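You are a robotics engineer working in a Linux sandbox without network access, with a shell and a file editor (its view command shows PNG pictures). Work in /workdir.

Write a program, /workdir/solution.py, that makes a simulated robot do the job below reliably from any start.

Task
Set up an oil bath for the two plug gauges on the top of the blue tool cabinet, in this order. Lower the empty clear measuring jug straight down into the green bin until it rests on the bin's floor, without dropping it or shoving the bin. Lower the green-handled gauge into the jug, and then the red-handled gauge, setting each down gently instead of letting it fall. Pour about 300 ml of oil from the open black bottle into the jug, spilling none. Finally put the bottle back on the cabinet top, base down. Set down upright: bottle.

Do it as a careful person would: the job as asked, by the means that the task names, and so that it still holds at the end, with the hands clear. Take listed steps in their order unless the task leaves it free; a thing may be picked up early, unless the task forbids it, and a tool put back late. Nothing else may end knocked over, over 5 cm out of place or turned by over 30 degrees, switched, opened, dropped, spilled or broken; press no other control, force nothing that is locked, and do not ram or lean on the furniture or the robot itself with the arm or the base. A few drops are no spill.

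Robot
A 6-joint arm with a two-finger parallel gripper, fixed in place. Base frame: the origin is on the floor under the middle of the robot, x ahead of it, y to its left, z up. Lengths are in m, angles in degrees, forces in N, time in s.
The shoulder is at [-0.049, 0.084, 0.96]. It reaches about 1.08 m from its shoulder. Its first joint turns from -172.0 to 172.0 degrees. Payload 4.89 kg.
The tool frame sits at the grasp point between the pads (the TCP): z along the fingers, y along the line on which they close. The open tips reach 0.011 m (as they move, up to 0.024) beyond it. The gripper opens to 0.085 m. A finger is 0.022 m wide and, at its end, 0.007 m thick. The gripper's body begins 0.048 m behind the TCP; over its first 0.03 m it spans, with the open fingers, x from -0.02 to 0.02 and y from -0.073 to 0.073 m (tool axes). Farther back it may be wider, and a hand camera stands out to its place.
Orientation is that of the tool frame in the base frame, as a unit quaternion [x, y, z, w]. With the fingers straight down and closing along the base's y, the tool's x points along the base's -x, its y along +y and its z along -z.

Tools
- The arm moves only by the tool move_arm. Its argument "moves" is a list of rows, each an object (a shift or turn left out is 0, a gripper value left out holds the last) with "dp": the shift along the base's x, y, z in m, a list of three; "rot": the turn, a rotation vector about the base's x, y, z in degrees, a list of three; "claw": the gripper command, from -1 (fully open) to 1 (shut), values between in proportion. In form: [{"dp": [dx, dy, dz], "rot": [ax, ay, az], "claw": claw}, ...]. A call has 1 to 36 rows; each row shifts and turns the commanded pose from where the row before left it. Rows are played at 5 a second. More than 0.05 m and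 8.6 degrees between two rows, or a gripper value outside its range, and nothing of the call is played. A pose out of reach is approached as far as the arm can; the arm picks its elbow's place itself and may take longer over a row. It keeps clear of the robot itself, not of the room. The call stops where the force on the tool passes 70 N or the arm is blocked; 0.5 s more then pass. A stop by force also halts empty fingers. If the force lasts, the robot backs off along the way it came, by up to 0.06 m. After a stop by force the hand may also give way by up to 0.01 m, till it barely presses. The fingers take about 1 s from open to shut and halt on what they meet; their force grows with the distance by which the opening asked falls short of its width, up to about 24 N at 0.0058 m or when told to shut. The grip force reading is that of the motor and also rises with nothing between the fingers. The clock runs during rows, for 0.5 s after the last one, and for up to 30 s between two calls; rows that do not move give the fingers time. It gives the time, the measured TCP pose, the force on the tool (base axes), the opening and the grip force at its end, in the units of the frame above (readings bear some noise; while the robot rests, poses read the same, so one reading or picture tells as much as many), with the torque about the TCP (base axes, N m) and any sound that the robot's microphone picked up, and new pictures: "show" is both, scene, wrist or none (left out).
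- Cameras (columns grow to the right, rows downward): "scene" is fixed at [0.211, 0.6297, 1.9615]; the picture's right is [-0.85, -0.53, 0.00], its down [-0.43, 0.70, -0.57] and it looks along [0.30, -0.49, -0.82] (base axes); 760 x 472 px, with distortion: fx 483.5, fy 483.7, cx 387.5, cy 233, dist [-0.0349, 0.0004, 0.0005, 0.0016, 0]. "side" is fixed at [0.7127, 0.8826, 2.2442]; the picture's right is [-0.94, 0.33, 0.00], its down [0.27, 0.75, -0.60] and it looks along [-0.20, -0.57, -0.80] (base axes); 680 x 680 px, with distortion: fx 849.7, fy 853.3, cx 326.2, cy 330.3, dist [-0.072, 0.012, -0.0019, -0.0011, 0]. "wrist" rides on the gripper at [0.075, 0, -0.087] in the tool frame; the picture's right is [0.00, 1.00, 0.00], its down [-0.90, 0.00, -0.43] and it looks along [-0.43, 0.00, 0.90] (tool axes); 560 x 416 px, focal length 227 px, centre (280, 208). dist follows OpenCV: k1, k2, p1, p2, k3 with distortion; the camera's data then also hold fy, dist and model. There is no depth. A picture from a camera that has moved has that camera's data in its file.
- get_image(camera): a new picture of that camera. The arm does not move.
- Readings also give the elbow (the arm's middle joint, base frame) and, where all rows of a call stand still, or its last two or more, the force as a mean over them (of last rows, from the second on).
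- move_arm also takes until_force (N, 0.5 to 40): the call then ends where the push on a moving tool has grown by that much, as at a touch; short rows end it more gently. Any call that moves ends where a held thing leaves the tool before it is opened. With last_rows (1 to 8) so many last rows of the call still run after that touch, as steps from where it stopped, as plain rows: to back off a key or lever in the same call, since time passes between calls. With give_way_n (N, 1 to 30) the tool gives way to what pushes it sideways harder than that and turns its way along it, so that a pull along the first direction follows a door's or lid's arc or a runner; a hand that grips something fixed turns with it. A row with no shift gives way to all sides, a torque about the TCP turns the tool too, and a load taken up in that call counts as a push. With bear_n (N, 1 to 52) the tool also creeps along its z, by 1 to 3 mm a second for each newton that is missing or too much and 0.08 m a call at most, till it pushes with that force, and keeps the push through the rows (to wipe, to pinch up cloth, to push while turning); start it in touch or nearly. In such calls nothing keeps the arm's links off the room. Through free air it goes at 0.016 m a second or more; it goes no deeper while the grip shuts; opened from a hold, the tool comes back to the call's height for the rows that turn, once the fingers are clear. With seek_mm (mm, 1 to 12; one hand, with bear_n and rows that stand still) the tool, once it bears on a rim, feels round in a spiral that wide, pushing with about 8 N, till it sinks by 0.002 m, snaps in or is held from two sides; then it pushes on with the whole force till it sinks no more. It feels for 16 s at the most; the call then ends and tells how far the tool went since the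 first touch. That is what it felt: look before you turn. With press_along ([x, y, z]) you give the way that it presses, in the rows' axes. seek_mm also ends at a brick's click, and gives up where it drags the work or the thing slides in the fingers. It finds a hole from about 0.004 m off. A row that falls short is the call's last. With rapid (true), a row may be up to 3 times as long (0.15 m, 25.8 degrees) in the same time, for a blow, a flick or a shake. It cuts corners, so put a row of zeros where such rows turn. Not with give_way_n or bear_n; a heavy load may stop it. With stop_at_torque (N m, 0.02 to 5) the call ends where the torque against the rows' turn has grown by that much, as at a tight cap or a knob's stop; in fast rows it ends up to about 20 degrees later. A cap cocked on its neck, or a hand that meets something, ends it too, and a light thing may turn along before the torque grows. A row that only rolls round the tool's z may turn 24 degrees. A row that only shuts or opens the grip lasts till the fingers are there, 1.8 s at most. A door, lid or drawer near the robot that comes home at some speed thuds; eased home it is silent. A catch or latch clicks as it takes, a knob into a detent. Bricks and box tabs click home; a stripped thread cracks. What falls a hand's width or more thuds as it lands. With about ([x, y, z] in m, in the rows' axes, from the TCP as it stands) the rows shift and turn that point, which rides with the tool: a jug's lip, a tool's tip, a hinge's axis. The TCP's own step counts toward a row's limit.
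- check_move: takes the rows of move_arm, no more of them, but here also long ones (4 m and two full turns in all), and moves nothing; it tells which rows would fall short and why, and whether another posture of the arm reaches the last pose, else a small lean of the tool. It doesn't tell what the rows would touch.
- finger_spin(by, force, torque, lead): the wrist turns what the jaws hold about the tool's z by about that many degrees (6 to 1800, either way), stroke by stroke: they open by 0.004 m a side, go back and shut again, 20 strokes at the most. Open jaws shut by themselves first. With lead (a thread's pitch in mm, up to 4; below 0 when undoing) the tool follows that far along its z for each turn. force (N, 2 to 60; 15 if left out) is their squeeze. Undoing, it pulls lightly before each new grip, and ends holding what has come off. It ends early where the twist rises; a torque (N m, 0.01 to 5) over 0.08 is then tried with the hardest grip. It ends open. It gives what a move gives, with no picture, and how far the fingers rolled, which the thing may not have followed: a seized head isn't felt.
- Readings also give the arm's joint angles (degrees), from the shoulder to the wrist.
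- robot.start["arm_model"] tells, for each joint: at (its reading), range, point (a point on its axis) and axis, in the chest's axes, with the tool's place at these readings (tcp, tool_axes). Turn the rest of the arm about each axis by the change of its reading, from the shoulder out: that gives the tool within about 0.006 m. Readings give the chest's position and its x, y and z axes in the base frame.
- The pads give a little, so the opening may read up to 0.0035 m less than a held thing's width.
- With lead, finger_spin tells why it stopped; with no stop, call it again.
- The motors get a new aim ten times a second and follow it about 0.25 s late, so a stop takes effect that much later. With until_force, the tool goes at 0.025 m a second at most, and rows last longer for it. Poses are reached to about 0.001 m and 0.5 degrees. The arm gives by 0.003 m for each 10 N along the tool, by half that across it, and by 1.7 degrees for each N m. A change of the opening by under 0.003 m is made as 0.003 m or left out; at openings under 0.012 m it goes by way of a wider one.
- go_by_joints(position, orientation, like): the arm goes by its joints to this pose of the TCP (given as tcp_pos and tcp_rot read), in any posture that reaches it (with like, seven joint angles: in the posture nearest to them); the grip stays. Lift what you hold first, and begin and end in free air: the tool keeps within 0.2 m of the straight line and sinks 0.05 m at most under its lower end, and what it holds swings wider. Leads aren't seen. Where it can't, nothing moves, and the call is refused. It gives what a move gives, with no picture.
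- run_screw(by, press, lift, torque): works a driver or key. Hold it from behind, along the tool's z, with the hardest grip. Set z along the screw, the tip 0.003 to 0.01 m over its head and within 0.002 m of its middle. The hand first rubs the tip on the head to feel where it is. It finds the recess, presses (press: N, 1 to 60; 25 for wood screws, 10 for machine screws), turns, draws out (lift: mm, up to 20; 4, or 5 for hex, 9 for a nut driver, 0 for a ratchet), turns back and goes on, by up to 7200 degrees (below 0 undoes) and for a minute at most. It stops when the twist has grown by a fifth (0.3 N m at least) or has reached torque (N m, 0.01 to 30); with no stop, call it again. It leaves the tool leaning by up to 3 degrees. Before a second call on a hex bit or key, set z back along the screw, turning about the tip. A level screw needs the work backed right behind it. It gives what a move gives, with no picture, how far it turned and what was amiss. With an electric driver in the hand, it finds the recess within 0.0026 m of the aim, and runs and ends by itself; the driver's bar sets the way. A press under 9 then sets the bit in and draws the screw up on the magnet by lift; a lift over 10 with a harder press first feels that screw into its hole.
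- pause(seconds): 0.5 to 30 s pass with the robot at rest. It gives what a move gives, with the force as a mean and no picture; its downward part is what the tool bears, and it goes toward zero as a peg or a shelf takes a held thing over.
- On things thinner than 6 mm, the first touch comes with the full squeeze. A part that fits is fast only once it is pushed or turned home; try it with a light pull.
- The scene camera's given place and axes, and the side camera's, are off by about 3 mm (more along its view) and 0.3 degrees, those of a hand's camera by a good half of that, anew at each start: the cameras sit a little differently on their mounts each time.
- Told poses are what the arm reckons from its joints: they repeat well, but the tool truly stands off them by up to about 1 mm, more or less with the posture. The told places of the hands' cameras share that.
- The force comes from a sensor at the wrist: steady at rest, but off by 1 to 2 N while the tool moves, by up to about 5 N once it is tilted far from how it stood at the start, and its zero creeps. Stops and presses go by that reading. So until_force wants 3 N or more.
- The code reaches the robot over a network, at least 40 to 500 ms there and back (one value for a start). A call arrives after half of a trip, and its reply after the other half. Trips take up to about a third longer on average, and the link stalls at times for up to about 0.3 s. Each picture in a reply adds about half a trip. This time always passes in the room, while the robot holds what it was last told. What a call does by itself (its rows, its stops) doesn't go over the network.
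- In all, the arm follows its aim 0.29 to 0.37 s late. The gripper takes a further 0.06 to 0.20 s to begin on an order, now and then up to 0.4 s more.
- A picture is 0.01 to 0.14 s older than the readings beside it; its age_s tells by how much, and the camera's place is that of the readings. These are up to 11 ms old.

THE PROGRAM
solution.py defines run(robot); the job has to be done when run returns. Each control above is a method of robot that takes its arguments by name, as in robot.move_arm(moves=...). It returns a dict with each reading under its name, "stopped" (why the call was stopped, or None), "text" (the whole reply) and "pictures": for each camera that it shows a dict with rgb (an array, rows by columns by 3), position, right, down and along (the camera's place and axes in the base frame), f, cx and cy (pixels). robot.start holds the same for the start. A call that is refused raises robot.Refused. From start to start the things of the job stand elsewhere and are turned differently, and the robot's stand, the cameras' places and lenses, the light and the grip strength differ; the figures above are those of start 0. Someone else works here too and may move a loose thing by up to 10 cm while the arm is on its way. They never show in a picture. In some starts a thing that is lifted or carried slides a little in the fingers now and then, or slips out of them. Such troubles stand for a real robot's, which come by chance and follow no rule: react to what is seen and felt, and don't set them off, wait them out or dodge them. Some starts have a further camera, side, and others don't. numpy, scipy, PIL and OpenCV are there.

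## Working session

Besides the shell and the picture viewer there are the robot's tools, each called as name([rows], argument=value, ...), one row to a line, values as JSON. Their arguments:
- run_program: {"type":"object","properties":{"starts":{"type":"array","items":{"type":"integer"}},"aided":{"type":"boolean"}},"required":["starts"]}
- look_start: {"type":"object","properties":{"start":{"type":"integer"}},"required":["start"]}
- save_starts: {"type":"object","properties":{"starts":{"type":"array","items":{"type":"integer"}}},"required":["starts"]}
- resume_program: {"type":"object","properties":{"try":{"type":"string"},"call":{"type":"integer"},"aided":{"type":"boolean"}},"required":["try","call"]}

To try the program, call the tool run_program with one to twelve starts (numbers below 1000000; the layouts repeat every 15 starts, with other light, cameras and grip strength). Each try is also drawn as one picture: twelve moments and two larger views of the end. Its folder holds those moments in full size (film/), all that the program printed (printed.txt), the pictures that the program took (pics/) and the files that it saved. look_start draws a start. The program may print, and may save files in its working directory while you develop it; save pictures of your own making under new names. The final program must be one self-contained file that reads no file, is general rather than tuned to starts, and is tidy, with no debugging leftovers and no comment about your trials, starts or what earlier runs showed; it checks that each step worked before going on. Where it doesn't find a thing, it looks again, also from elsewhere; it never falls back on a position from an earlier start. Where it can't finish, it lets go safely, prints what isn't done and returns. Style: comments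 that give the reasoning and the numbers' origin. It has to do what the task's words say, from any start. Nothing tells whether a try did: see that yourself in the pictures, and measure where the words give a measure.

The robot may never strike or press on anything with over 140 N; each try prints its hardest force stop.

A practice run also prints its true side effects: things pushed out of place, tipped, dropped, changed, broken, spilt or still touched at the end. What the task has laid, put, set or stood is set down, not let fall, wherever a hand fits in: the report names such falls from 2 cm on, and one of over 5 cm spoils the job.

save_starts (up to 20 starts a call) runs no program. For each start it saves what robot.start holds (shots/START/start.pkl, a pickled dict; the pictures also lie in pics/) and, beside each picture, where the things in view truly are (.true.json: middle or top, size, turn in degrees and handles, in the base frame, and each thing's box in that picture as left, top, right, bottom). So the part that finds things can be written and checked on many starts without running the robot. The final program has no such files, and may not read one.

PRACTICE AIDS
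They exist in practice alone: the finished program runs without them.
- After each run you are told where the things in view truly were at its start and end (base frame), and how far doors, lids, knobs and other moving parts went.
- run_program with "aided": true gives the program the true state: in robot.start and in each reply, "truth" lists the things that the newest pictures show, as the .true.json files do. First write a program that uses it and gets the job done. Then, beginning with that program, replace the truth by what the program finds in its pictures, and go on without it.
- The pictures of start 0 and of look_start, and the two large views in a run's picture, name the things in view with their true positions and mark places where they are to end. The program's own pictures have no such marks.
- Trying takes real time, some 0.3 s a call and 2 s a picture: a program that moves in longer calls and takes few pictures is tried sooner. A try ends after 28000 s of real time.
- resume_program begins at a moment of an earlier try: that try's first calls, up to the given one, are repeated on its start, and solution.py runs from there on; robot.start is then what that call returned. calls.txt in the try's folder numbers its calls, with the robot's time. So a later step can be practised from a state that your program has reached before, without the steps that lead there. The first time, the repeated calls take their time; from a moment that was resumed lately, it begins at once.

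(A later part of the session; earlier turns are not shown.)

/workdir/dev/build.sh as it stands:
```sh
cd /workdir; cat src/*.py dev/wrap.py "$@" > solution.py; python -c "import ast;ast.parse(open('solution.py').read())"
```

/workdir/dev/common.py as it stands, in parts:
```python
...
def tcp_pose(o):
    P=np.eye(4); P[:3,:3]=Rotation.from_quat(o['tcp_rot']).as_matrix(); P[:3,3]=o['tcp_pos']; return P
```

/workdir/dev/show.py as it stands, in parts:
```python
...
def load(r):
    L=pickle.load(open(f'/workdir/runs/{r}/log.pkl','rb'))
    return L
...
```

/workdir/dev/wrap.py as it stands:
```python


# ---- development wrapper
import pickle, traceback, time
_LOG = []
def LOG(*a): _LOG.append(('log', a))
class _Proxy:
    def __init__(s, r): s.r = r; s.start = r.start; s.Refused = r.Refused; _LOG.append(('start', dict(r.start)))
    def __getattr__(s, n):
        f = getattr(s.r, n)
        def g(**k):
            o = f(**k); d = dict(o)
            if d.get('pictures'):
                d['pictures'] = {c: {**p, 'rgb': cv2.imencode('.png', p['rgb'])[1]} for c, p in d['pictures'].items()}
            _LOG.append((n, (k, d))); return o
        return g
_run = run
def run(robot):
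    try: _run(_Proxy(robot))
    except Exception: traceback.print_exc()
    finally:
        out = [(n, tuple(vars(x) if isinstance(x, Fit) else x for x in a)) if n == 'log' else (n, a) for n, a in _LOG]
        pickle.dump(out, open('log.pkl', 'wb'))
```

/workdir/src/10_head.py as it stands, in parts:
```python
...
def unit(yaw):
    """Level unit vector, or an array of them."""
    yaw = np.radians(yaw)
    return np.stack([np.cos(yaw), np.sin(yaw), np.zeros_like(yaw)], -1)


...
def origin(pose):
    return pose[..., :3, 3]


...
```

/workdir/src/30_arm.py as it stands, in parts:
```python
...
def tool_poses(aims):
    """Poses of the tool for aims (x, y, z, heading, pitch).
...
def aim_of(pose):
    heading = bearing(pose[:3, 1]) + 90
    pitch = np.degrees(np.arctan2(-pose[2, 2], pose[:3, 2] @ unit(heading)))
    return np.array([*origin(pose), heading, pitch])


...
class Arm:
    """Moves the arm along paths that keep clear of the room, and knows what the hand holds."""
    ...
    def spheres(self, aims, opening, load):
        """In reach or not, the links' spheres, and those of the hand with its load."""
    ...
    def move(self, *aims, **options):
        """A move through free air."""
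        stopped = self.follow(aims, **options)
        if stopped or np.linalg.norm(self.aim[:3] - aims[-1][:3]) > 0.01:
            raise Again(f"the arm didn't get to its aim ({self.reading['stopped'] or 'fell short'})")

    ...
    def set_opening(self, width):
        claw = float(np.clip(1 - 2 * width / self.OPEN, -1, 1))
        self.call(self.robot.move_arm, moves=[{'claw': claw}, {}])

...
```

```bash
cd /workdir && cat src/40_job.py
```

```text
# ---------------------------------------------------------------- the job

@dataclass
class Hold:
    """A way to take a thing."""
    aim: tuple         # the tool's aim in the thing's frame
    opening: float     # the fingers' opening on the way in and out
    width: float       # the opening that they read when they hold it
    standoff: float    # from so far back along the fingers the way in is straight
    turns: tuple = (0,)  # turns about the vertical that leave the thing as it is

    def on(self, pose):
        return aim_of(pose @ tool_poses(self.aim))


# The jug is taken by the top of its handle, best with the camera over the jug so that it shows.
JUG_HOLDS = [Hold((0.088, 0, 0.122, heading, pitch), 0.045, 0.022, 0.06)
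             for heading in (180, 0) for pitch in (90, 80, 100)]
# A gauge is taken by its very top, with the hand leaning: in the jug the fingers' wide links
# then pass the rim near its middle although the gauge stands off it.
GAUGE_HOLDS = [Hold((0, 0, GAUGE_H + 0.003, 0, pitch), 0.04, 0.019, 0.055, tuple(range(0, 360, 15)))
               for pitch in (102, 110)]
# For pouring, the bottle is taken across its thickness, as near to the middle of its weight as
# the palm lets; pitch 20 keeps the wrist over the clutter.
BODY_HOLDS = [Hold((-0.023, 0, 0.1, 0, 20), 0.085, 0.057, 0.06, (0, 180))]
NECK_HOLDS = [Hold((0, 0, BOTTLE_H + 0.004, 0, 90), 0.06, 0.033, 0.05, (0, 180))]

GAUGE_OFFSET = 0.021   # from the jug's axis: 8 mm between the two plugs, 7 mm to the wall
WANTED_ML = 300
N_PER_ML = 0.87e-3 * 9.81  # motor oil has 0.87 g/ml


class Meter:
    """Adds up the oil poured from the fall of the held weight.

    The sensor's error changes with each move but is steady at rest.  So only changes within a
    rest are counted, and each move is bridged with the flows just before and after it.
    """

    def __init__(self):
        self.poured = self.flow = 0.0
        self.time, self.rest, self.before = None, [], None

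    def moved(self):
        self.before, self.rest = (self.time, self.flow, self.poured), []

    def read(self, reading):
        self.rest.append((reading['time_s'], reading['mean force'][2] / N_PER_ML))
        if len(self.rest) < 3:
            return
        t, ml = np.array(self.rest).T
        first = max(np.polyfit(t[:3], ml[:3], 1)[0], 0)
        self.time, self.flow = t[-1], max(np.polyfit(t[-3:], ml[-3:], 1)[0], 0)
        time, flow, poured = self.before
        bridge = (t[0] - time) * (flow + first) / 2 if time else 0
        if poured == 0 and ml[-1] - ml[0] < 8:
            self.poured = self.flow = 0.0
        else:
            self.poured = poured + bridge + ml[-1] - ml[0]


class Job:

    def __init__(self, robot):
        self.arm = Arm(robot)
        self.room = self.things = None
        self.taken = None   # the hold in use and where its thing stood
        self.meter = Meter()

    # ------------------------------------------------------------ finding things

    def find_the_cabinet(self):
        arm = self.arm
        views = [arm.scene_view()]
        for swing in (0, -60, 0, 60):
            fit = find_cabinet(views)
            if fit.quality > 0.25:
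                self.room = arm.room = Room(fit.pose)
                self.things = self.room.things
                return
            arm.move(np.r_[arm.linkage.shoulder + 0.4 * unit(swing) + 0.4 * UP, swing + 180, 105])
            views = [arm.scene_view(), arm.wrist_view()]
        raise Trouble('the blue tool cabinet was not found')

    def views_of_the_mat(self, back):
        views, cabinet = [], self.room.cabinet
        for y in (0.18, 0.0, -0.16):
            self.arm.travel(np.r_[place(cabinet, (-back, y, 0.39)), yaw_of(cabinet) + 180, 98])
            views.append(self.arm.wrist_view())
        return views

    def search_the_mat(self, names):
        """Look the whole top over, from further back too if need be.  Gives the names not found."""
        for back in (0.14, 0.2):
            views = self.views_of_the_mat(back)
            self.room.cabinet = refine(cabinet_lines, views, self.room.cabinet, 0.008, 1.5).pose
            for name in names:
                fit = search(KINDS[name], views, cells_near(self.room.cabinet, 3, 5))
                if fit.quality >= KINDS[name].least:
                    self.things[name] = fit.pose
                    names = [other for other in names if other != name]
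            if not names:
                break
        return names

    def survey(self):
        self.find_the_cabinet()
        missing = [NAMES[name] for name in self.search_the_mat(list(KINDS)) if name != 'stamp']
        if missing:
            raise Trouble('not found: ' + ', '.join(missing))

    def sight(self, name, views, turn=2.0):
        """The thing's pose in these views, sought up to 0.15 m around its last one, or None."""
        kind, last = KINDS[name], self.things[name]
        same = refine(kind.model, views, last, 0.003, min(turn, kind.turn))
        other = search(kind, views, cells_near(last, 2, 2))
        LOG('sight', name, same, other, last)
        # Most often it hasn't moved: another place has to fit clearly better, and at the old
        # one a fainter match will do.
        if other.total > 1.15 * same.total and (turn or apart(other.pose, same.pose) > 0.01):
            same = other
        least = kind.least * (0.6 if apart(same.pose, last) < 0.008 else 1)
        return same.pose if same.quality >= least else None

    def view_from_above(self, name, side):
        """Bring the camera about 0.3 m from the thing, to one side of it or the other."""
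        arm, load = self.arm, self.arm.load
        pitch = arm.aim[4] if load else 98
        # Where the thing is to be in the picture: above the fingers, and beside a held bottle.
        gaze = np.array((-0.6, 0.85 * side, 1) if pitch < 45 else (-0.22, 0.15 * side, 1))
        headings = list(yaw_of(self.room.cabinet) + 180 + np.array((0, 30, -30, 60, -60, 90, -90, 120, -120)))
        if load:
            headings.sort(key=lambda heading: abs(wrap(heading - arm.aim[3])))
        for distance in np.arange(0.3, 0.6, 0.04):
            eye = (0.075, 0, -0.087) + distance * gaze / np.linalg.norm(gaze)
            for heading in headings:
                aim = np.array([0, 0, 0, heading, pitch])
                aim[:3] = place(self.things[name], (0, 0, 0.09)) - place(tool_poses(aim), eye)
                if min(arm.headroom([aim]), arm.clearance([aim], arm.opening, load)) > 0.02 and arm.route(aim):
                    arm.travel(aim)
                    return [self.view_past_load()]
        return []

    def view_past_load(self):
        view, load = self.arm.wrist_view(), self.arm.load
        if load:
            self.see_grip(view)
            if load.name == 'bottle':
                for piece in BOTTLE_PIECES:
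                    view.hide(place(self.arm.pose @ load.grip, piece * (1.05, 1.1, 1)))
        return view

    def find(self, name):
        """Find a thing anew from above; a second view settles it if it isn't where it was."""
        views = []
        for side in (1, -1):
            views += self.view_from_above(name, side)
            pose = self.sight(name, views) if views else None
            if pose is not None:
                moved, self.things[name] = apart(pose, self.things[name]) > 0.012, pose
                if not moved or side < 0:
                    return
        if self.arm.load or self.search_the_mat([name]):
            raise Again(f'the {NAMES[name]} was not found')

    def confirm(self, name, view):
        """Refine a thing's pose from close by, or break off if it is no longer there."""
        # Only the bottle shows its yaw better from close by than from above.
        pose = self.sight(name, [view], turn=2.0 if name == 'bottle' else 0.0)
        if pose is None or apart(pose, self.things[name]) > 0.015 or \
                abs(wrap(yaw_of(pose) - yaw_of(self.things[name]))) > 8:
            raise Again(f'the {NAMES[name]} is not where it was')
        self.things[name] = pose

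    def check_tall_things(self, but):
        """Before going down among them, see that the bottle and the bin stand where they did."""
        view = self.arm.scene_view()
        for name in ('bottle', 'bin'):
            if name not in but:
                pose = self.sight(name, [view])
                # The scene camera's own error comes to 0.02 m on the mat.
                if pose is not None and apart(pose, self.things[name]) > 0.025:
                    aim = self.arm.aim
                    self.find(name)
                    self.arm.travel(aim)

    def see_grip(self, view):
        """Measure how the held thing sits in the fingers, as it may have slid or turned."""
        arm = self.arm
        kind, across = KINDS[arm.load.name], arm.pose[:3, 1]
        held = arm.pose @ arm.load.grip
        same = refine(kind.model, [view], held, 0.001, 0.0)
        rough = best_near(kind.model, [view], held, np.arange(-15, 16, 3), 0.003, 7, across)
        other = refine(kind.model, [view], rough.pose, 0.0015, 1.5, across)
        fit = other if other.total > 1.2 * same.total else same
        LOG('grip', arm.load.name, same, other, held)
        if fit.quality >= 0.7 * kind.least:
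            arm.load.grip = np.linalg.inv(arm.pose) @ fit.pose

    # ------------------------------------------------------------ taking and setting down

    def room_for(self, hold, pose, name, inside=()):
        """The hand's clearance on its way in to a thing that stands at pose."""
        at = hold.on(pose)
        way = along([raised(backed(at, hold.standoff), 0.04), backed(at, hold.standoff), at, raised(at, 0.04)])
        return self.arm.clearance(way, hold.opening, None, (name, *inside)).min()

    def choose(self, name, holds, later=None):
        """The roomiest way to take a thing, as (room, hold, the thing's pose turned to suit it)."""
        pose, ways = self.things[name], []
        inside = ('bin', 'jug') if origin(pose)[2] > TOP + FLOOR / 2 else ()
        for rank, hold in enumerate(holds):
            room_later = later(hold) if later else np.inf
            for turn in hold.turns:
                spun = turned(pose, UP, turn, origin(pose))
                room = min(self.room_for(hold, spun, name, inside), room_later)
                twist = abs(wrap(hold.on(spun)[3] - yaw_of(self.room.cabinet) - 180))
                ways.append((min(room, 0.02) - 0.002 * rank - 0.00002 * twist, room, hold, spun))
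        return max(ways, key=lambda way: way[0])[1:]

    def pick_up(self, name, holds, later=None):
        arm = self.arm
        room, hold, self.things[name] = self.choose(name, holds, later)
        if room < Arm.TIGHT:
            raise Again(f'the hand has no room at the {NAMES[name]}')
        arm.set_opening(hold.opening)
        arm.travel(backed(hold.on(self.things[name]), hold.standoff))
        self.confirm(name, arm.wrist_view())
        pose = self.things[name]
        at, before = hold.on(pose), backed(hold.on(pose), hold.standoff)
        if not (arm.feel_to(before) or arm.feel_to(at)):
            arm.set_opening(0)
        if abs(arm.opening - hold.width) > 0.005:
            arm.set_opening(hold.opening)
            arm.move(before, step=0.01)
            raise Again(f'the fingers missed the {NAMES[name]}')
        arm.load = Load(name, np.linalg.inv(tool_poses(hold.aim)), arm.opening)
        self.taken = hold, pose
        arm.move(raised(at, 0.04), step=0.01)
        self.see_grip(arm.wrist_view())

    def aim_to_put(self, pose):
        """The aim that brings the held thing to pose; it undoes a turn in the fingers."""
        return aim_of(pose @ np.linalg.inv(self.arm.load.grip))

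    def set_down(self, target, height, into=None, release=None):
        """Lower the held thing from `height` above target() until it is felt to rest, and let go."""
        arm, name, hold = self.arm, self.arm.load.name, self.taken[0]
        arm.travel(raised(self.aim_to_put(target()), height))
        self.check_tall_things(but=(name,))
        view = self.view_past_load()
        if into:
            self.confirm(into, view)
        above = raised(self.aim_to_put(target()), height)
        early = arm.feel_to(above) or arm.feel_to(raised(above, 0.02 - height))
        if not early:
            self.see_grip(arm.wrist_view())
        aim = self.aim_to_put(target())
        early = early or arm.feel_to(raised(aim, 0.012))
        touched = not early and arm.feel_to(raised(aim, -0.012), step=0.002)
        LOG('touch', name, early, touched, arm.aim - aim, arm.reading['ft_force'])
        if not touched:
            arm.move(above, step=0.015)
            raise Again(f'the {NAMES[name]} did not come to rest at the right height')
        self.things[name], arm.load = target(), None
        arm.set_opening(release or hold.opening)
        LOG('released', name, arm.reading['ft_force'])
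        arm.move(raised(arm.aim, 0.07) if into else backed(arm.aim, hold.standoff), step=0.01)

    # ------------------------------------------------------------ the steps

    def jug_place(self, end):
        """Spout and handle lie along the bin, so the axis stands 0.015 m off its middle."""
        bin_ = self.things['bin']
        yaw = yaw_of(bin_) + end
        return upright(origin(bin_) + FLOOR * UP - 0.015 * unit(yaw), yaw)

    def jug_is_in_bin(self):
        x, y, z = local_to(self.things['bin'], origin(self.things['jug']))
        return abs(x) < BIN[0] - JUG_FOOT_R and abs(y) < BIN[1] - JUG_FOOT_R

    def jug_into_bin(self):
        def best_end(hold):
            return max((min(self.room_for(hold, self.jug_place(end), 'jug', ('bin',)), 0.03), end)
                       for end in (0, 180))

        if not self.arm.load:
            self.find('jug')
            if self.jug_is_in_bin():
                return
            self.pick_up('jug', JUG_HOLDS, lambda hold: best_end(hold)[0])
        self.find('bin')
        end = best_end(self.taken[0])[1]
        self.set_down(lambda: self.jug_place(end), BIN[2] + 0.03, 'bin', release=0.04)
        self.find('jug')
        if not self.jug_is_in_bin():
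            raise Again('the jug is not in the bin')

    def gauge_place(self, heading):
        return upright(origin(self.things['jug']) + FLOOR * UP - GAUGE_OFFSET * unit(heading), heading)

    def gauge_is_in_jug(self, name):
        return apart(self.things[name], self.things['jug']) < JUG_FOOT_R - 0.01

    def gauge_into_jug(self, name):
        def room(hold, heading):
            return min(self.room_for(hold, self.gauge_place(heading), name, ('bin', 'jug', 'green')), 0.02)

        def best_heading(hold):
            jug = self.things['jug']
            if name == 'red':
                heading = bearing(origin(self.things['green']) - origin(jug))
                return max((room(hold, heading + turn) - abs(turn) * 1e-4, heading + turn)
                           for turn in (0, 10, -10, 20, -20))
            # Across the jug the fingers' links lie toward the spout, where the rim is widest.
            return max((min(room(hold, heading), room(hold, heading + 180)) - abs(turn) * 1e-4, heading)
                       for turn in range(-90, 90, 15) for heading in (yaw_of(jug) + 90 + turn,))

        if not self.arm.load:
            self.find(name)
            if self.gauge_is_in_jug(name):
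                return
            self.pick_up(name, GAUGE_HOLDS, lambda hold: best_heading(hold)[0])
        self.find('jug')
        heading = best_heading(self.taken[0])[1]
        self.set_down(lambda: self.gauge_place(heading), JUG_H + 0.025, 'jug', release=0.027)
        self.confirm(name, self.arm.wrist_view())

    def make_room_for_bottle(self):
        """Where the hand can't get at the bottle's side, stand it elsewhere by its neck first."""
        views = self.views_of_the_mat(0.14)
        for view in views:
            for name, pose in self.things.items():
                for middle, length, width, radius, height in KINDS[name].solids:
                    view.hide(place(pose, np.vstack([ring(length + radius, width + radius, z, 12, 4)
                                                     for z in (0, height)]) + (middle, 0, 0)))
        is_bare = bare_mat(views, self.room.cabinet)
        foot = np.vstack([ring(a, a / 2, 0, 16, 5) for a in (0.02, 0.04, 0.06)])
        spots = [upright(place(self.room.cabinet, (x, y, 0)), yaw) for x in np.arange(-0.16, 0.17, 0.02)
                 for y in np.arange(-0.26, 0.27, 0.02) for yaw in range(0, 360, 15)]
        for spot in sorted(spots, key=lambda spot: apart(spot, self.things['bottle'])):
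            if is_bare(place(spot, foot)) and self.room_for(BODY_HOLDS[0], spot, 'bottle') > 0.02 and \
                    self.room.distance(place(spot, BOTTLE_SHELL), ('bottle', 'mat')).min() > 0.025:
                room, end = max((self.room_for(NECK_HOLDS[0], end, 'bottle'), turn) for turn in (0, 180)
                                for end in (turned(spot, UP, turn, origin(spot)),))
                if room > 0.02:
                    return turned(spot, UP, end, origin(spot))
        raise Again('there is no free place for the bottle')

    def take_bottle(self):
        if not self.arm.load:
            self.find('bottle')
            if self.choose('bottle', BODY_HOLDS)[0] < 0.01:
                self.spot = self.make_room_for_bottle()
                self.find('bottle')
                self.pick_up('bottle', NECK_HOLDS)
        if self.arm.load and self.taken[0] in NECK_HOLDS:
            self.set_down(lambda: self.spot, 0.04)
            self.find('bottle')
        if not self.arm.load:
            self.pick_up('bottle', BODY_HOLDS)

    def pouring_pose(self, heading, tilt):
        """The tilted bottle with its lip 0.02 m short of the jug's axis, as low as is safe."""
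        pose = turned(upright(np.zeros(3), heading), unit(heading + 90), tilt, np.zeros(3))
        lip = origin(self.things['jug']) + JUG_H * UP - 0.02 * unit(heading)
        pose = shifted(pose, lip - place(pose, (NECK_R, 0, BOTTLE_H)))
        lifts = np.arange(0.02, 0.26, 0.005)
        room = self.room.distance(place(pose, BOTTLE_SHELL) + lifts[:, None, None] * UP, ('bottle',))
        # 0.018 m leaves room for a slide in the fingers.
        blocked = np.flatnonzero(room.min(1) < 0.018)
        return shifted(pose, lifts[min(blocked[-1] + 1, len(lifts) - 1) if len(blocked) else 0] * UP)

    def pouring_heading(self):
        def merit(heading):
            aims = [self.aim_to_put(self.pouring_pose(heading, tilt)) for tilt in (0, 25, 50, 65, 80, 105)]
            for aim in aims:
                aim[3] = heading
            room = self.arm.clearance(along(aims), self.arm.opening, self.arm.load).min()
            hand = self.arm.clearance(along(aims), self.arm.opening, None, ('bottle',)).min()
            return (min(room, 0.012) * 5 + min(hand, 0.04) - 0.1 * aims[3][2]
                    - 0.00005 * abs(wrap(heading - self.arm.aim[3]))), room, heading

        _, room, heading = max(map(merit, range(0, 360, 15)))
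        if room < Arm.TIGHT:
            raise Again('there is no room to pour')
        return heading

    def pour(self):
        arm, meter = self.arm, self.meter
        if meter.poured > WANTED_ML - 20:
            return
        self.take_bottle()
        self.find('jug')
        heading = self.pouring_heading()

        def tilt_to(*tilts, turn=3.0):
            arm.move(*[np.r_[aim[:3], heading + wrap(aim[3] - heading), aim[4]] for tilt in tilts
                       for aim in (self.aim_to_put(self.pouring_pose(heading, tilt)),)], turn=turn, step=0.02)

        arm.travel(self.aim_to_put(self.pouring_pose(heading, 0)))
        self.see_grip(arm.wrist_view())
        tilt = 44
        tilt_to(15, 30, tilt)
        while True:
            meter.moved()
            while len(meter.rest) < 3 or (meter.flow > 6 and meter.poured + 1.5 * meter.flow < WANTED_ML):
                meter.read(arm.call(arm.robot.pause, seconds=0.5))
            LOG('meter', tilt, meter.poured, meter.flow, len(meter.rest))
            if meter.poured + 1.5 * meter.flow >= WANTED_ML - 5 or tilt > 105:
                break
            if meter.poured == 0:
                self.see_grip(arm.wrist_view())
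            tilt += float(np.clip((WANTED_ML - meter.poured) / 20, 1.5, 4))
            tilt_to(tilt)
        tilt_to(tilt - 12, turn=6)
        meter.poured += meter.flow
        arm.call(arm.robot.pause, seconds=2)
        tilt_to(*np.linspace(tilt - 12, 0, 6)[1:])
        if tilt > 105:
            raise Trouble(f'the bottle gave only about {meter.poured:.0f} ml')

    def bottle_back(self):
        if self.arm.load:
            self.set_down(lambda: self.taken[1], 0.05)
        self.find('bottle')


def run(robot):
    job = Job(robot)
    steps = [('finding the things', job.survey),
             ('lowering the jug into the bin', job.jug_into_bin),
             ('lowering the green gauge into the jug', lambda: job.gauge_into_jug('green')),
             ('lowering the red gauge into the jug', lambda: job.gauge_into_jug('red')),
             ('pouring the oil', job.pour),
             ('putting the bottle back', job.bottle_back)]
    for done, (what, step) in enumerate(steps):
        for attempt in range(5):
            try:
                step()
                break
            except Again as why:
                print(f'{what}: {why}; trying again')
        else:
            print('Not done: ' + '; '.join(what for what, _ in steps[done:]))
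            return
    print(f'Done, with about {job.meter.poured:.0f} ml of oil in the jug.')
```

```bash
cd /workdir && cat dev/show.py dev/common.py dev/ov.py dev/t7.py; ls runs
```

```text
from common import *
def load(r):
    L=pickle.load(open(f'/workdir/runs/{r}/log.pkl','rb'))
    return L
def pic(o,c='wrist'):
    p=dict(o['pictures'][c]); p['rgb']=cv2.imdecode(p['rgb'],1) if p['rgb'].ndim<3 else p['rgb']; return p
def tiltof(P): return np.degrees(np.arctan2(P[:3,2]@unit(bearing(P[:3,1])-90),P[2,2]))
CEN={'jug':(0.015,0,.0725),'bottle':(0,0,.1113),'green':(0,0,.0485),'red':(0,0,.0485)}
FULL={'jug':'measuring jug','bottle':'motor oil bottle','green':'green plug gauge','red':'red plug gauge'}
if __name__=='__main__':
  for r in sys.argv[2:]:
    L=load(r); T={}; raw={}; t=0; n=0; print('==',r); mode=sys.argv[1]
    for i,(k,a) in enumerate(L):
        if k=='start': T.update(truth_spots(a.get('truth') or []))
        elif k!='log':
            n+=1; o=a[1]; t=o.get('time_s',t); T.update(truth_spots(o.get('truth') or [])); raw.update({x['name']:x for x in o.get('truth') or []})
            if o.get('stopped') and 'as was asked' not in o['stopped']: print(n,t,'STOP',o['stopped'])
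            if o.get('pictures'): cam=list(o['pictures'])[0][0]; pi=i
        elif a[0]=='sight' and 's' in mode:
            nm,same,other,last=a[1:]; f=other if other['total']>1.15*same['total'] else same
            print(n,f'[{pi}]',cam,'sight',nm,'%.2f/%.2f'%(same['quality'],other['quality']),'moved %.0f'%(apart(f['pose'],last)*1e3),err(nm,f['pose'],T[nm]) if nm in T else '')
        elif a[0]=='grip' and 'g' in mode:
            nm,same,other,last=a[1:]; f=other if other['total']>1.2*same['total'] else same; x=raw.get(FULL[nm])
            print(n,f'[{pi}]','grip',nm,'%.2f/%.2f'%(same['quality'],other['quality']),'tilt %.1f was %.1f'%(tiltof(f['pose']),tiltof(last)),'d',np.round((place(f['pose'],CEN[nm])-place(last,CEN[nm]))*1e3),*(('true',x['tilt'],np.round((place(f['pose'],CEN[nm])-x['centre'])*1e3)) if x else ()))
        elif a[0] not in('sight','grip') and (a[0][0] in mode):
            print(n,t,*[np.round(x,4 if isinstance(x,np.ndarray) else 1) if isinstance(x,(float,np.ndarray)) else x for x in a])
import sys,os,pickle,json,glob,time,numpy as np,cv2
sys.path.insert(0,'/workdir/dev')
def LOG(*a): pass
for f in sorted(glob.glob('/workdir/src/*.py')): exec(compile(open(f).read(),f,'exec'))
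def truth_spots(things):
    S={}
    for t in things:
        n=t['name']; c=t.get('centre') or t.get('top'); y=t.get('yaw',0); z=t.get('foot_top_z',[TOP])[0]
        if n=='measuring jug': p=np.array(c)-0.015*unit(y); S['jug']=upright((p[0],p[1],z),y)
        for nm,k,dy in (('parts bin','bin',-90),('motor oil bottle','bottle',0),('green plug gauge','green',0),('red plug gauge','red',0),('tool cabinet top','cabinet',90),('rubber stamp','stamp',0),('ink pad','pad',0),('lid','lid',0)):
            if n==nm: S[k]=upright((c[0],c[1],z),y+dy)
    return S
def shot_truth(s):
    S={}
    for f in glob.glob(f'/workdir/shots/{s}/pics/*.true.json'): S.update(truth_spots(json.load(open(f))['things']))
    return S
PER={'jug':360,'bin':360,'bottle':180,'green':1,'red':1,'cabinet':360,'stamp':1}
def err(k,p,t):
    d=(origin(p)-origin(t))*1e3; P=PER[k]
    return '%s(%+.1f %+.1f %+.1f)'%(k[:3],d[0],d[1],(yaw_of(p)-yaw_of(t)+P/2)%P-P/2)
def overlay(pic,view,items,sc=2):
    im=cv2.resize(pic['rgb'],None,fx=sc,fy=sc,interpolation=cv2.INTER_CUBIC); im=(255*(im/255.)**0.7).astype(np.uint8)
    for model,sp in items:
        for pts,n,*_ in model(view,sp):
            for p,nn in zip(view.project(pts),n):
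                q=((p+.5)*sc-.5).clip(-9999,9999); cv2.line(im,tuple(map(int,np.round(q))),tuple(map(int,np.round(q+nn*2))),(255,0,255),1)
    return im
def tcp_pose(o):
    P=np.eye(4); P[:3,:3]=Rotation.from_quat(o['tcp_rot']).as_matrix(); P[:3,3]=o['tcp_pos']; return P
# ov.py run idx... : pictures with the logged fits that follow them
from show import *
r=sys.argv[1]; ims=[]; cache={}
for a in sys.argv[2:]:
    if '_' in a: r=a; continue
    L=cache.setdefault(r,None) or cache.__setitem__(r,load(r)) or cache[r]
    i=int(a); o=L[i][1][1]; p=pic(o,list(o['pictures'])[0]); v=View(p); items=[]
    for k,x in L[i+1:]:
        if k!='log': break
        if x[0] in('sight','grip'):
            f=x[3] if x[3]['total']>(1.15 if x[0]=='sight' else 1.2)*x[2]['total'] else x[2]
            items.append((KINDS[x[1]].model,f['pose']))
    ims.append(cv2.resize(overlay(p,v,items,2),(896,666),interpolation=cv2.INTER_AREA))
if len(ims)%2 and len(ims)>1: ims.append(ims[0]*0)
cv2.imwrite('dev/m.png',np.vstack([np.hstack(ims[i:i+2]) for i in range(0,len(ims),2)])[...,::-1])
# offline planning test with true poses
from common import *
for s in range(15):
    d=pickle.load(open(f'shots/{s}/start.pkl','rb')); T=shot_truth(s)
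    class Rb: start=d
    J=Job(Rb()); J.room=J.arm.room=Room(T['cabinet']); J.things=J.room.things
    J.things.update({k:T[k] for k in KINDS if k in T})
    out=[]
    t=time.time()
    for nm,H in (('jug',JUG_HOLDS),('green',GAUGE_HOLDS),('red',GAUGE_HOLDS),('bottle',BODY_HOLDS)):
        r,h,p=J.choose(nm,H); out.append('%s %.3f %s h%.0f'%(nm,r,h.aim[3:],h.on(p)[3]))
        if nm=='jug':
            e=[(J.room_for(h,J.jug_place(e),'jug',('bin',)),e) for e in (0,180)]; out.append(str(np.round([x[0] for x in e],3))); J.things['jug']=J.jug_place(max(e)[1])
        elif nm!='bottle': del J.things[nm]
    J.arm.load=Load('bottle',np.linalg.inv(tool_poses(BODY_HOLDS[0].aim)),.057); J.arm.reading=dict(d,opening=.057)
    h=J.pouring_heading(); out.append('pour %d'%h+str(np.round([place(J.pouring_pose(h,t),(NECK_R,0,BOTTLE_H))[2]-TOP-.149 for t in (50,60,70,80,90)],3)))
    print(s,'stamp' in T,*out,'%.1f'%(time.time()-t),sep=' | ')
002_start0
003_start4
004_start1
005_start1
006_start1
009_start0
009_start10
009_start11
009_start12
009_start13
009_start2
009_start4
009_start5
009_start6
009_start7
009_start8
009_start9
010_start1
011_start1
011_start3
012_start1
012_start10
012_start3
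012_start6
```

```bash
cd /workdir && python dev/show.py sgtr 012_start1 012_start3 2>&1 | cut -c1-220
```

```text
== 012_start1
9 [9] w sight jug 0.45/0.45 moved 1 jug(-0.7 +2.0 -1.5)
12 [13] w sight jug 0.22/0.26 moved 1 jug(-0.2 +1.5 +6.5)
17 [19] grip jug 0.27/0.39 tilt -1.4 was -0.2 d [ 0. -1.  3.] true 1 [ 0. -0.  4.]
19 [22] grip jug 0.23/0.31 tilt 2.0 was -1.4 d [-1.  2.  3.] true 1 [-1.  2.  6.]
19 [22] w sight bin 0.54/0.54 moved 2 bin(+0.1 -1.0 +0.0)
22 [27] s sight bottle 0.64/0.64 moved 9 bot(+7.5 +0.4 +0.2)
22 [27] s sight bin 0.54/0.54 moved 7 bin(+6.1 +2.0 -0.5)
23 [30] grip jug 0.36/0.32 tilt -0.3 was -0.3 d [ 0. -1.  0.] true 3 [-2. -1.  6.]
23 [30] w sight bin 0.51/0.51 moved 1 bin(+0.5 +0.1 +0.0)
26 [35] grip jug 0.33/0.42 tilt -4.0 was 0.1 d [ 2. -0. -3.] true 3 [ 0. -1.  3.]
28 67.2 touch jug False True [-1.000e-04 -5.000e-04  4.300e-03  1.782e-01  1.547e-01] [0.0, -0.1, -1.3]
29 68.7 released jug [-0.4, -0.3, 0.7]
32 [44] w sight jug 0.52/0.51 moved 3 jug(-1.1 +1.8 +0.5)
34 [47] w sight green 0.53/0.53 moved 1 gre(-1.5 -0.1 +0.0)
37 [51] w sight green 0.45/0.45 moved 1 gre(-0.8 -0.1 +0.0)
42 [57] grip green 0.45/0.50 tilt -0.1 was -0.1 d [2. 1. 0.] true 0 [ 1.  0. -1.]
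44 [60] grip green 0.28/0.34 tilt 1.7 was 0.2 d [ 4.  1. -4.] true 0 [ 4.  1. -5.]
44 [60] w sight jug 0.45/0.45 moved 2 jug(-1.9 +0.3 -1.0)
46 [64] s sight bottle 0.65/0.65 moved 9 bot(+7.5 +0.4 +0.8)
46 [64] s sight bin 0.50/0.50 moved 6 bin(+6.1 +1.6 -0.5)
47 [67] grip green 0.36/0.40 tilt 0.4 was 0.4 d [ 0. -1.  0.] true 1 [ 2.  4. -5.]
47 [67] w sight jug 0.45/0.44 moved 1 jug(-1.1 -0.5 -1.0)
50 [72] grip green 0.38/0.40 tilt 0.5 was 0.5 d [ 0. -1.  0.] true 1 [ 1.  3. -4.]
52 116.1 touch green False True [-2.000e-04  1.000e-04 -4.400e-03 -3.637e-01 -3.270e-01] [-0.3, 0.3, -2.3]
53 117.6 released green [-0.1, 0.3, 0.2]
55 [80] w sight green 0.40/0.40 moved 5 gre(-0.6 -0.7 +0.0)
57 [83] w sight red 0.61/0.61 moved 1 red(-1.6 -0.0 +0.0)
60 [87] w sight red 0.60/0.60 moved 2 red(+0.2 +0.4 +0.0)
65 [93] grip red 0.48/0.54 tilt -0.5 was -0.5 d [1. 2. 0.] true 1 [ 1.  1. -0.]
67 [96] grip red 0.39/0.46 tilt 0.1 was -0.3 d [ 6.  0. -6.] true 0 [ 5.  2. -7.]
67 [96] w sight jug 0.41/0.41 moved 3 jug(-2.6 +0.5 -0.8)
69 [100] s sight bottle 0.64/0.65 moved 9 bot(+7.9 -0.4 +0.5)
69 [100] s sight bin 0.50/0.50 moved 5 bin(+5.8 +1.6 -0.5)
70 [103] grip red 0.32/0.37 tilt 0.1 was 0.1 d [1. 1. 0.] true 1 [-1. -5. -6.]
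70 [103] w sight jug 0.33/0.37 moved 3 jug(+0.4 +0.9 -0.8)
72 157.6 touch red True False [ 0.0003 -0.0005  0.0239 -0.2805  0.1383] [-0.6, -0.5, -1.6]
75 [111] grip red 0.39/0.43 tilt -0.2 was -0.2 d [-1.  3.  0.] true 1 [-1. -4. -7.]
75 [111] w sight jug 0.29/0.29 moved 0 jug(+0.4 +0.9 +0.2)
77 [115] s sight bottle 0.64/0.64 moved 9 bot(+7.5 +0.0 +0.2)
77 [115] s sight bin 0.50/0.50 moved 6 bin(+6.1 +1.6 -0.5)
78 [118] grip red 0.35/0.33 tilt -0.1 was -0.1 d [ 0. -3.  0.] true 1 [-1. -6. -7.]
78 [118] w sight jug 0.33/0.36 moved 1 jug(-0.4 -0.3 +0.2)
80 175.9 touch red True False [-0.0003  0.0006  0.0238 -0.0809  0.1883] [-1.4, -0.7, -1.4]
83 [126] grip red 0.38/0.39 tilt 0.0 was 0.0 d [0. 3. 0.] true 1 [-1. -3. -7.]
83 [126] w sight jug 0.29/0.30 moved 2 jug(+0.0 +1.2 +0.8)
85 [130] s sight bottle 0.65/0.65 moved 9 bot(+7.5 +0.0 +1.0)
85 [130] s sight bin 0.50/0.50 moved 6 bin(+6.1 +1.6 -0.2)
86 [133] grip red 0.37/0.36 tilt -0.0 was -0.0 d [ 0. -2.  0.] true 1 [-1. -6. -7.]
86 [133] w sight jug 0.34/0.35 moved 1 jug(+0.4 +0.9 +0.8)
88 194.0 touch red True False [ 1.00e-04 -3.00e-04  2.38e-02 -2.93e-01  4.80e-02] [-0.3, -0.6, -1.4]
91 [141] grip red 0.40/0.44 tilt -0.2 was -0.2 d [0. 3. 0.] true 1 [-1. -3. -6.]
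91 [141] w sight jug 0.30/0.30 moved 1 jug(-0.4 +1.6 +0.2)
93 [145] s sight bottle 0.66/0.66 moved 9 bot(+7.9 +0.0 +1.0)
93 [145] s sight bin 0.50/0.50 moved 6 bin(+6.1 +1.6 -0.2)
94 [148] grip red 0.35/0.36 tilt 0.2 was 0.2 d [ 0. -2.  0.] true 1 [-1. -5. -6.]
94 [148] w sight jug 0.36/0.38 moved 1 jug(+0.0 +0.9 +0.2)
96 213.2 touch red True False [ 3.000e-04  3.000e-04  2.370e-02 -4.930e-02  4.108e-01] [-1.0, -0.5, -2.0]
99 [156] grip red 0.37/0.39 tilt 0.1 was 0.1 d [-0.  1.  0.] true 1 [-1. -4. -7.]
99 [156] w sight jug 0.30/0.30 moved 0 jug(+0.4 +0.9 +0.0)
101 [160] s sight bottle 0.63/0.63 moved 9 bot(+7.5 +0.8 +1.0)
101 [160] s sight bin 0.50/0.50 moved 6 bin(+6.1 +1.6 -0.2)
102 [163] grip red 0.37/0.36 tilt -0.2 was -0.2 d [ 1. -1.  0.] true 1 [-1. -5. -6.]
102 [163] w sight jug 0.34/0.35 moved 1 jug(-0.4 +0.1 +0.0)
104 231.6 touch red True False [ 0.0002 -0.0007  0.0234  0.0123  0.0258] [0.3, -0.8, -1.4]
== 012_start3
9 [9] w sight jug 0.35/0.35 moved 2 jug(+1.0 -2.3 +0.4)
12 [13] w sight jug 0.33/0.32 moved 3 jug(-0.8 +0.4 +0.4)
17 [19] grip jug 0.29/0.39 tilt -1.2 was -0.1 d [-1.  2.  4.] true 0 [-2.  1.  4.]
19 [22] grip jug 0.35/0.30 tilt -1.2 was -1.2 d [-0.  0.  0.] true 0 [-3.  2.  5.]
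19 [22] w sight bin 0.43/0.43 moved 4 bin(+0.7 +2.1 -0.3)
21 [26] s sight bottle 0.60/0.60 moved 12 bot(+2.4 +11.3 -1.1)
21 [26] s sight bin 0.34/0.34 moved 8 bin(+0.7 +9.6 +0.2)
22 [29] grip jug 0.30/0.33 tilt 0.0 was 0.0 d [ 0. -1.  0.] true 1 [0. 3. 4.]
22 [29] w sight bin 0.40/0.40 moved 2 bin(+2.5 +2.8 -0.3)
25 [34] grip jug 0.32/0.35 tilt -0.2 was -0.2 d [0. 0. 0.] true 1 [1. 2. 4.]
27 68.8 touch jug False True [-6.000e-04  1.000e-04  5.000e-03 -1.420e-01 -1.341e-01] [-0.4, -0.1, 0.9]
28 70.6 released jug [-0.4, 0.1, 0.4]
31 [43] w sight jug 0.38/0.38 moved 3 jug(-1.1 -0.6 -0.3)
33 [46] w sight green 0.51/0.51 moved 3 gre(+0.1 -0.4 +0.2)
36 [50] w sight green 0.47/0.47 moved 1 gre(+0.8 -1.5 +0.2)
41 [56] grip green 0.43/0.48 tilt -0.3 was -0.3 d [ 1. -3.  0.] true 1 [ 1. -2. -0.]
43 [59] grip green 0.34/0.38 tilt -0.2 was -0.2 d [-1.  0.  0.] true 1 [-0. -2. -1.]
43 [59] w sight jug 0.44/0.44 moved 0 jug(-0.7 -0.6 -0.3)
45 [63] s sight bottle 0.63/0.63 moved 11 bot(+2.0 +9.8 -1.1)
45 [63] s sight bin 0.33/0.33 moved 7 bin(+1.0 +9.6 +0.4)
46 [66] grip green 0.34/0.37 tilt -0.1 was -0.1 d [-1.  1.  0.] true 0 [ 1.  3. -1.]
46 [66] w sight jug 0.33/0.34 moved 4 jug(+0.8 +3.1 -0.3)
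49 [71] grip green 0.35/0.35 tilt 0.0 was 0.0 d [ 1. -1.  0.] true 0 [ 2.  2. -1.]
51 128.4 touch green False True [-2.000e-04 -1.000e-04 -6.000e-04 -2.288e-01  2.440e-02] [-0.8, -0.4, -1.7]
52 130.2 released green [0.9, -0.8, 3.4]
54 [79] w sight green 0.38/0.38 moved 0 gre(+2.3 +1.7 -0.3)
56 [82] w sight red 0.59/0.59 moved 2 red(-0.3 -0.4 +0.2)
59 [86] w sight red 0.56/0.56 moved 1 red(+0.0 -1.5 +0.2)
64 [92] grip red 0.47/0.52 tilt 0.3 was 0.3 d [ 2. -3.  0.] true 1 [ 1. -2. -0.]
66 [95] grip red 0.44/0.48 tilt 0.1 was 0.1 d [-2. -1.  0.] true 0 [-0. -3.  0.]
66 [95] w sight jug 0.42/0.41 moved 4 jug(-1.5 -0.6 -0.8)
68 [99] s sight bottle 0.60/0.62 moved 11 bot(+1.6 +10.1 -5.1)
68 [99] s sight bin 0.33/0.33 moved 7 bin(+1.4 +9.6 +0.9)
69 [102] grip red 0.39/0.36 tilt 0.4 was 0.4 d [ 1. -1.  0.] true 0 [-2. -2.  0.]
69 [102] w sight jug 0.26/0.29 moved 3 jug(-4.1 +0.1 -0.8)
72 [107] grip red 0.30/0.33 tilt -9.6 was 0.2 d [ 3. -6. -9.] true 0 [  3.  -8. -10.]
74 180.2 touch red False True [-3.000e-04  1.000e-04  6.000e-04  2.392e-01 -1.263e-01] [-0.1, 0.6, -2.2]
75 181.7 released red [1.8, -1.0, 3.7]
77 [115] w sight red 0.27/0.27 moved 4 red(-2.6 +0.7 +0.4)
79 [118] w sight bottle 0.65/0.65 moved 0 bot(+0.5 -0.7 +0.2)
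87 [127] w sight bottle 0.64/0.64 moved 1 bot(-0.6 -0.7 +1.2)
90 [131] w sight bottle 0.56/0.56 moved 2 bot(+0.9 -1.5 -0.6)
95 [137] grip bottle 0.45/0.57 tilt 5.2 was -0.5 d [ 8. -2. -6.] true 0 [ 9. -1. -0.]
97 [140] s sight bin 0.45/0.45 moved 5 bin(+0.7 +7.7 +0.4)
98 [142] grip bottle 0.50/0.53 tilt 0.4 was 0.4 d [0. 1. 0.] true 3 [-2. -3.  0.]
101 [146] grip bottle 0.46/0.50 tilt 0.0 was 0.0 d [1. 0. 0.] true 3 [-2. -4. -0.]
103 230.4 touch bottle False True [-2.00e-04  2.00e-04  1.90e-03 -3.12e-01  3.04e-02] [0.0, -0.7, -6.2]
104 232.3 released bottle [-0.3, -0.3, 0.3]
107 [155] w sight bottle 0.58/0.58 moved 7 bot(-1.6 -1.0 -0.8)
110 [159] w sight bottle 0.54/0.54 moved 5 bot(+1.8 -4.4 -0.3)
115 [165] grip bottle 0.33/0.31 tilt 0.2 was 0.2 d [2. 4. 0.] true 0 [2. 1. 0.]
```

```bash
cd /workdir && cat > dev/calls.py <<'EOF'
from show import *
r=sys.argv[1]; a0=int(sys.argv[2]); a1=int(sys.argv[3]) if len(sys.argv)>3 else 10**6
L=load(r); n=0
for i,(k,a) in enumerate(L):
    if k in('start','log'): continue
    n+=1; kw,o=a
    if a0<=n<=a1:
        if k=='get_image': print(n,f'[{i}]',k,kw['camera']); continue
        print(n,f'[{i}]',k,len(kw.get('moves',())),'uf' if kw.get('until_force') else '',o.get('time_s'),np.round(aim_of(tcp_pose(o)),3),'J',o.get('joint angles'),'op',o['opening'],'F',o['ft_force'],o['stopped'] or '', o['text'][:int(os.environ.get('TX',0))])
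EOF
TX=0 python dev/calls.py 012_start3 112 | cut -c1-260; python - <<'EOF'
import sys; sys.path.insert(0,'/workdir/dev')
from show import *
L=load('012_start3'); print(L[-1][1][1]['text'][:1500]); print(L[-1][1][1].keys())
EOF
```

```text
112 [162] move_arm 12 uf 253.1 [ 5.3700e-01  4.0000e-02  1.0600e+00 -8.8406e+01  1.9878e+01] J [15.2, 12.4, 0.0, 104.6, 83.9, 156.0, -54.7] op 0.0853 F [0.9, 1.1, -0.1]  
113 [163] move_arm 2  255.1 [ 5.3700e-01  4.0000e-02  1.0600e+00 -8.8341e+01  1.9925e+01] J [15.3, 12.4, 0.0, 104.6, 83.8, 156.0, -54.6] op 0.0572 F [0.4, 1.3, 0.1]  
114 [164] move_arm 4  256.8 [ 5.3800e-01  4.0000e-02  1.1000e+00 -8.7883e+01  2.0211e+01] J [15.3, 9.8, 0.0, 101.6, 79.8, 156.1, -55.9] op 0.0572 F [0.6, 0.7, -8.7]  
115 [165] get_image wrist
116 [167] move_arm 14  260.6 [  0.634   0.085   1.241 -75.51   19.986] J [17.7, 13.0, 0.0, 82.2, 86.5, 159.8, -81.0] op 0.0572 F [0.5, 1.2, -8.7]  
117 [168] move_arm 5  262.0 [  0.634   0.085   1.241 -75.51   19.986] J [17.6, 13.0, 0.0, 82.2, 86.6, 159.8, -80.9] op 0.0572 F [0.7, 1.1, -8.9]  
118 [169] move_arm 5  263.5 [  0.634   0.084   1.241 -75.48   20.038] J [17.6, 12.9, 0.0, 82.3, 87.1, 159.7, -81.0] op 0.0572 F [0.5, 1.2, -8.7]  
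119 [170] move_arm 5  264.9 [  0.635   0.085   1.241 -75.413  20.066] J [17.7, 13.2, 0.0, 81.8, 86.1, 159.6, -80.9] op 0.0572 F [0.5, 0.9, -9.0]  
120 [171] move_arm 5  266.3 [  0.635   0.085   1.241 -75.413  20.066] J [17.7, 13.2, 0.0, 81.8, 86.1, 159.6, -80.9] op 0.0572 F [0.8, 1.0, -8.8]  
time_s: 266.3
tcp_pos: [0.6347, 0.0853, 1.2409]
tcp_rot: [0.65, -0.5, 0.452, 0.353]
ft_force: [0.8, 1.0, -8.8]
torque: [0.01, -0.01, -0.06]
opening: 0.0572
grip_force: 40.7
joint angles: [17.7, 13.2, 0.0, 81.8, 86.1, 159.6, -80.9]
elbow: [0.15, 0.0359, 1.3739]
out of reach, approached as far as the arm can: row 2 (row 2: the arm would meet the robot's body; short by 0.033 m and 4.0 degrees)
joints allow a turn about the tool's z of: [110.0, 0.0]
chest position: [0.0001, -0.0001, 0.96]
chest axes: [[1.0, 0.0, -0.0002], [0.0, 1.0, 0.0], [0.0002, 0.0, 1.0]]
dict_keys(['stopped', 'text', 'time_s', 'tcp_pos', 'tcp_rot', 'ft_force', 'torque', 'opening', 'grip_force', 'joint angles', 'elbow', 'out of reach, approached as far as the arm can', "joints allow a turn about the tool's z of", 'chest position', 'chest axes', 'truth', 'pictures'])
```

```bash
cd /workdir && cat > dev/x8.py <<'EOF'

def _run(robot):
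    arm = Arm(robot); rng = np.random.default_rng(0); out = []
    arm.move(np.array([0.5, 0.1, 1.4, 180, 90.]))
    for op in (0.057, 0.085):
      arm.set_opening(op)
      n = 0
      while n < 500:
        b = rng.uniform(-30, 30); r = rng.uniform(0.35, 0.85)
        aim = np.r_[arm.linkage.shoulder[:2] + r * unit(b)[:2], rng.uniform(1.05, 1.4), rng.uniform(0, 360), rng.choice([20, 20, rng.uniform(-85, 20), rng.uniform(-85, 115)])]
        ok, links, hand = arm.spheres(aim[None], op, None)
        P = tool_poses(aim); c = origin(P) - arm.linkage.hand * P[:3, 2] - arm.linkage.shoulder
        d = np.linalg.norm(hand[0, :, None, :3] - links[0, None, :14, :3], axis=-1) - hand[0, :, None, 3] - links[0, None, :14, 3]
        if not ok[0] and rng.random() < 0.8: continue
        if d.min() > 0.04 and rng.random() < 0.8: continue
        a0 = arm.aim; a0[3] %= 360
        # go out, pitch last
        way = [a0, np.r_[aim[:3], 180, 90], np.r_[aim[:4], 90], np.r_[aim[:4], (90 + aim[4]) / 2], aim]
        ps = tool_poses(np.array(way))
        rows = [{'dp': (origin(q) - origin(p)).tolist(), 'rot': Rotation.from_matrix(q[:3, :3] @ p[:3, :3].T).as_rotvec(degrees=True).tolist()} for p, q in zip(ps, ps[1:])]
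        try: t = robot.r.check_move(moves=rows)['text']
        except Exception as e: t = 'REFUSED ' + str(e)
        out.append((op, aim, way, t)); n += 1
    pickle.dump((dict(robot.start, pictures=None), out), open('survey.pkl', 'wb'))
EOF
bash dev/build.sh dev/x8.py
```

```text
(no output)
```

run_program(starts=[3], aided=true)

```text
start 3: the program ran to its end; ended at 348 s after 1003 calls; force stops 0; side effects: none; picture: runs/013_start3/film.png
truly, at the start (base frame, m): measuring jug middle [0.486, 0.288, 1.032], turned -117.0 degrees; parts bin middle [0.593, -0.15, 1.022], turned -90.0 degrees; green plug gauge middle [0.727, 0.318, 1.008], turned -45.0 degrees; red plug gauge middle [0.755, 0.228, 1.008], turned 148.0 degrees; motor oil bottle middle [0.652, -0.03, 1.071], turned 1.0 degrees; tool cabinet top top [0.618, 0.07, 0.96], turned -90.0 degrees
truly, at the end (base frame, m): measuring jug middle [0.486, 0.288, 1.032], turned -117.0 degrees; parts bin middle [0.593, -0.15, 1.022], turned -90.0 degrees; green plug gauge middle [0.727, 0.318, 1.008], turned -45.0 degrees; red plug gauge middle [0.755, 0.228, 1.008], turned 148.0 degrees; motor oil bottle middle [0.652, -0.03, 1.071], turned 1.0 degrees; tool cabinet top top [0.618, 0.07, 0.96], turned -90.0 degrees
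```

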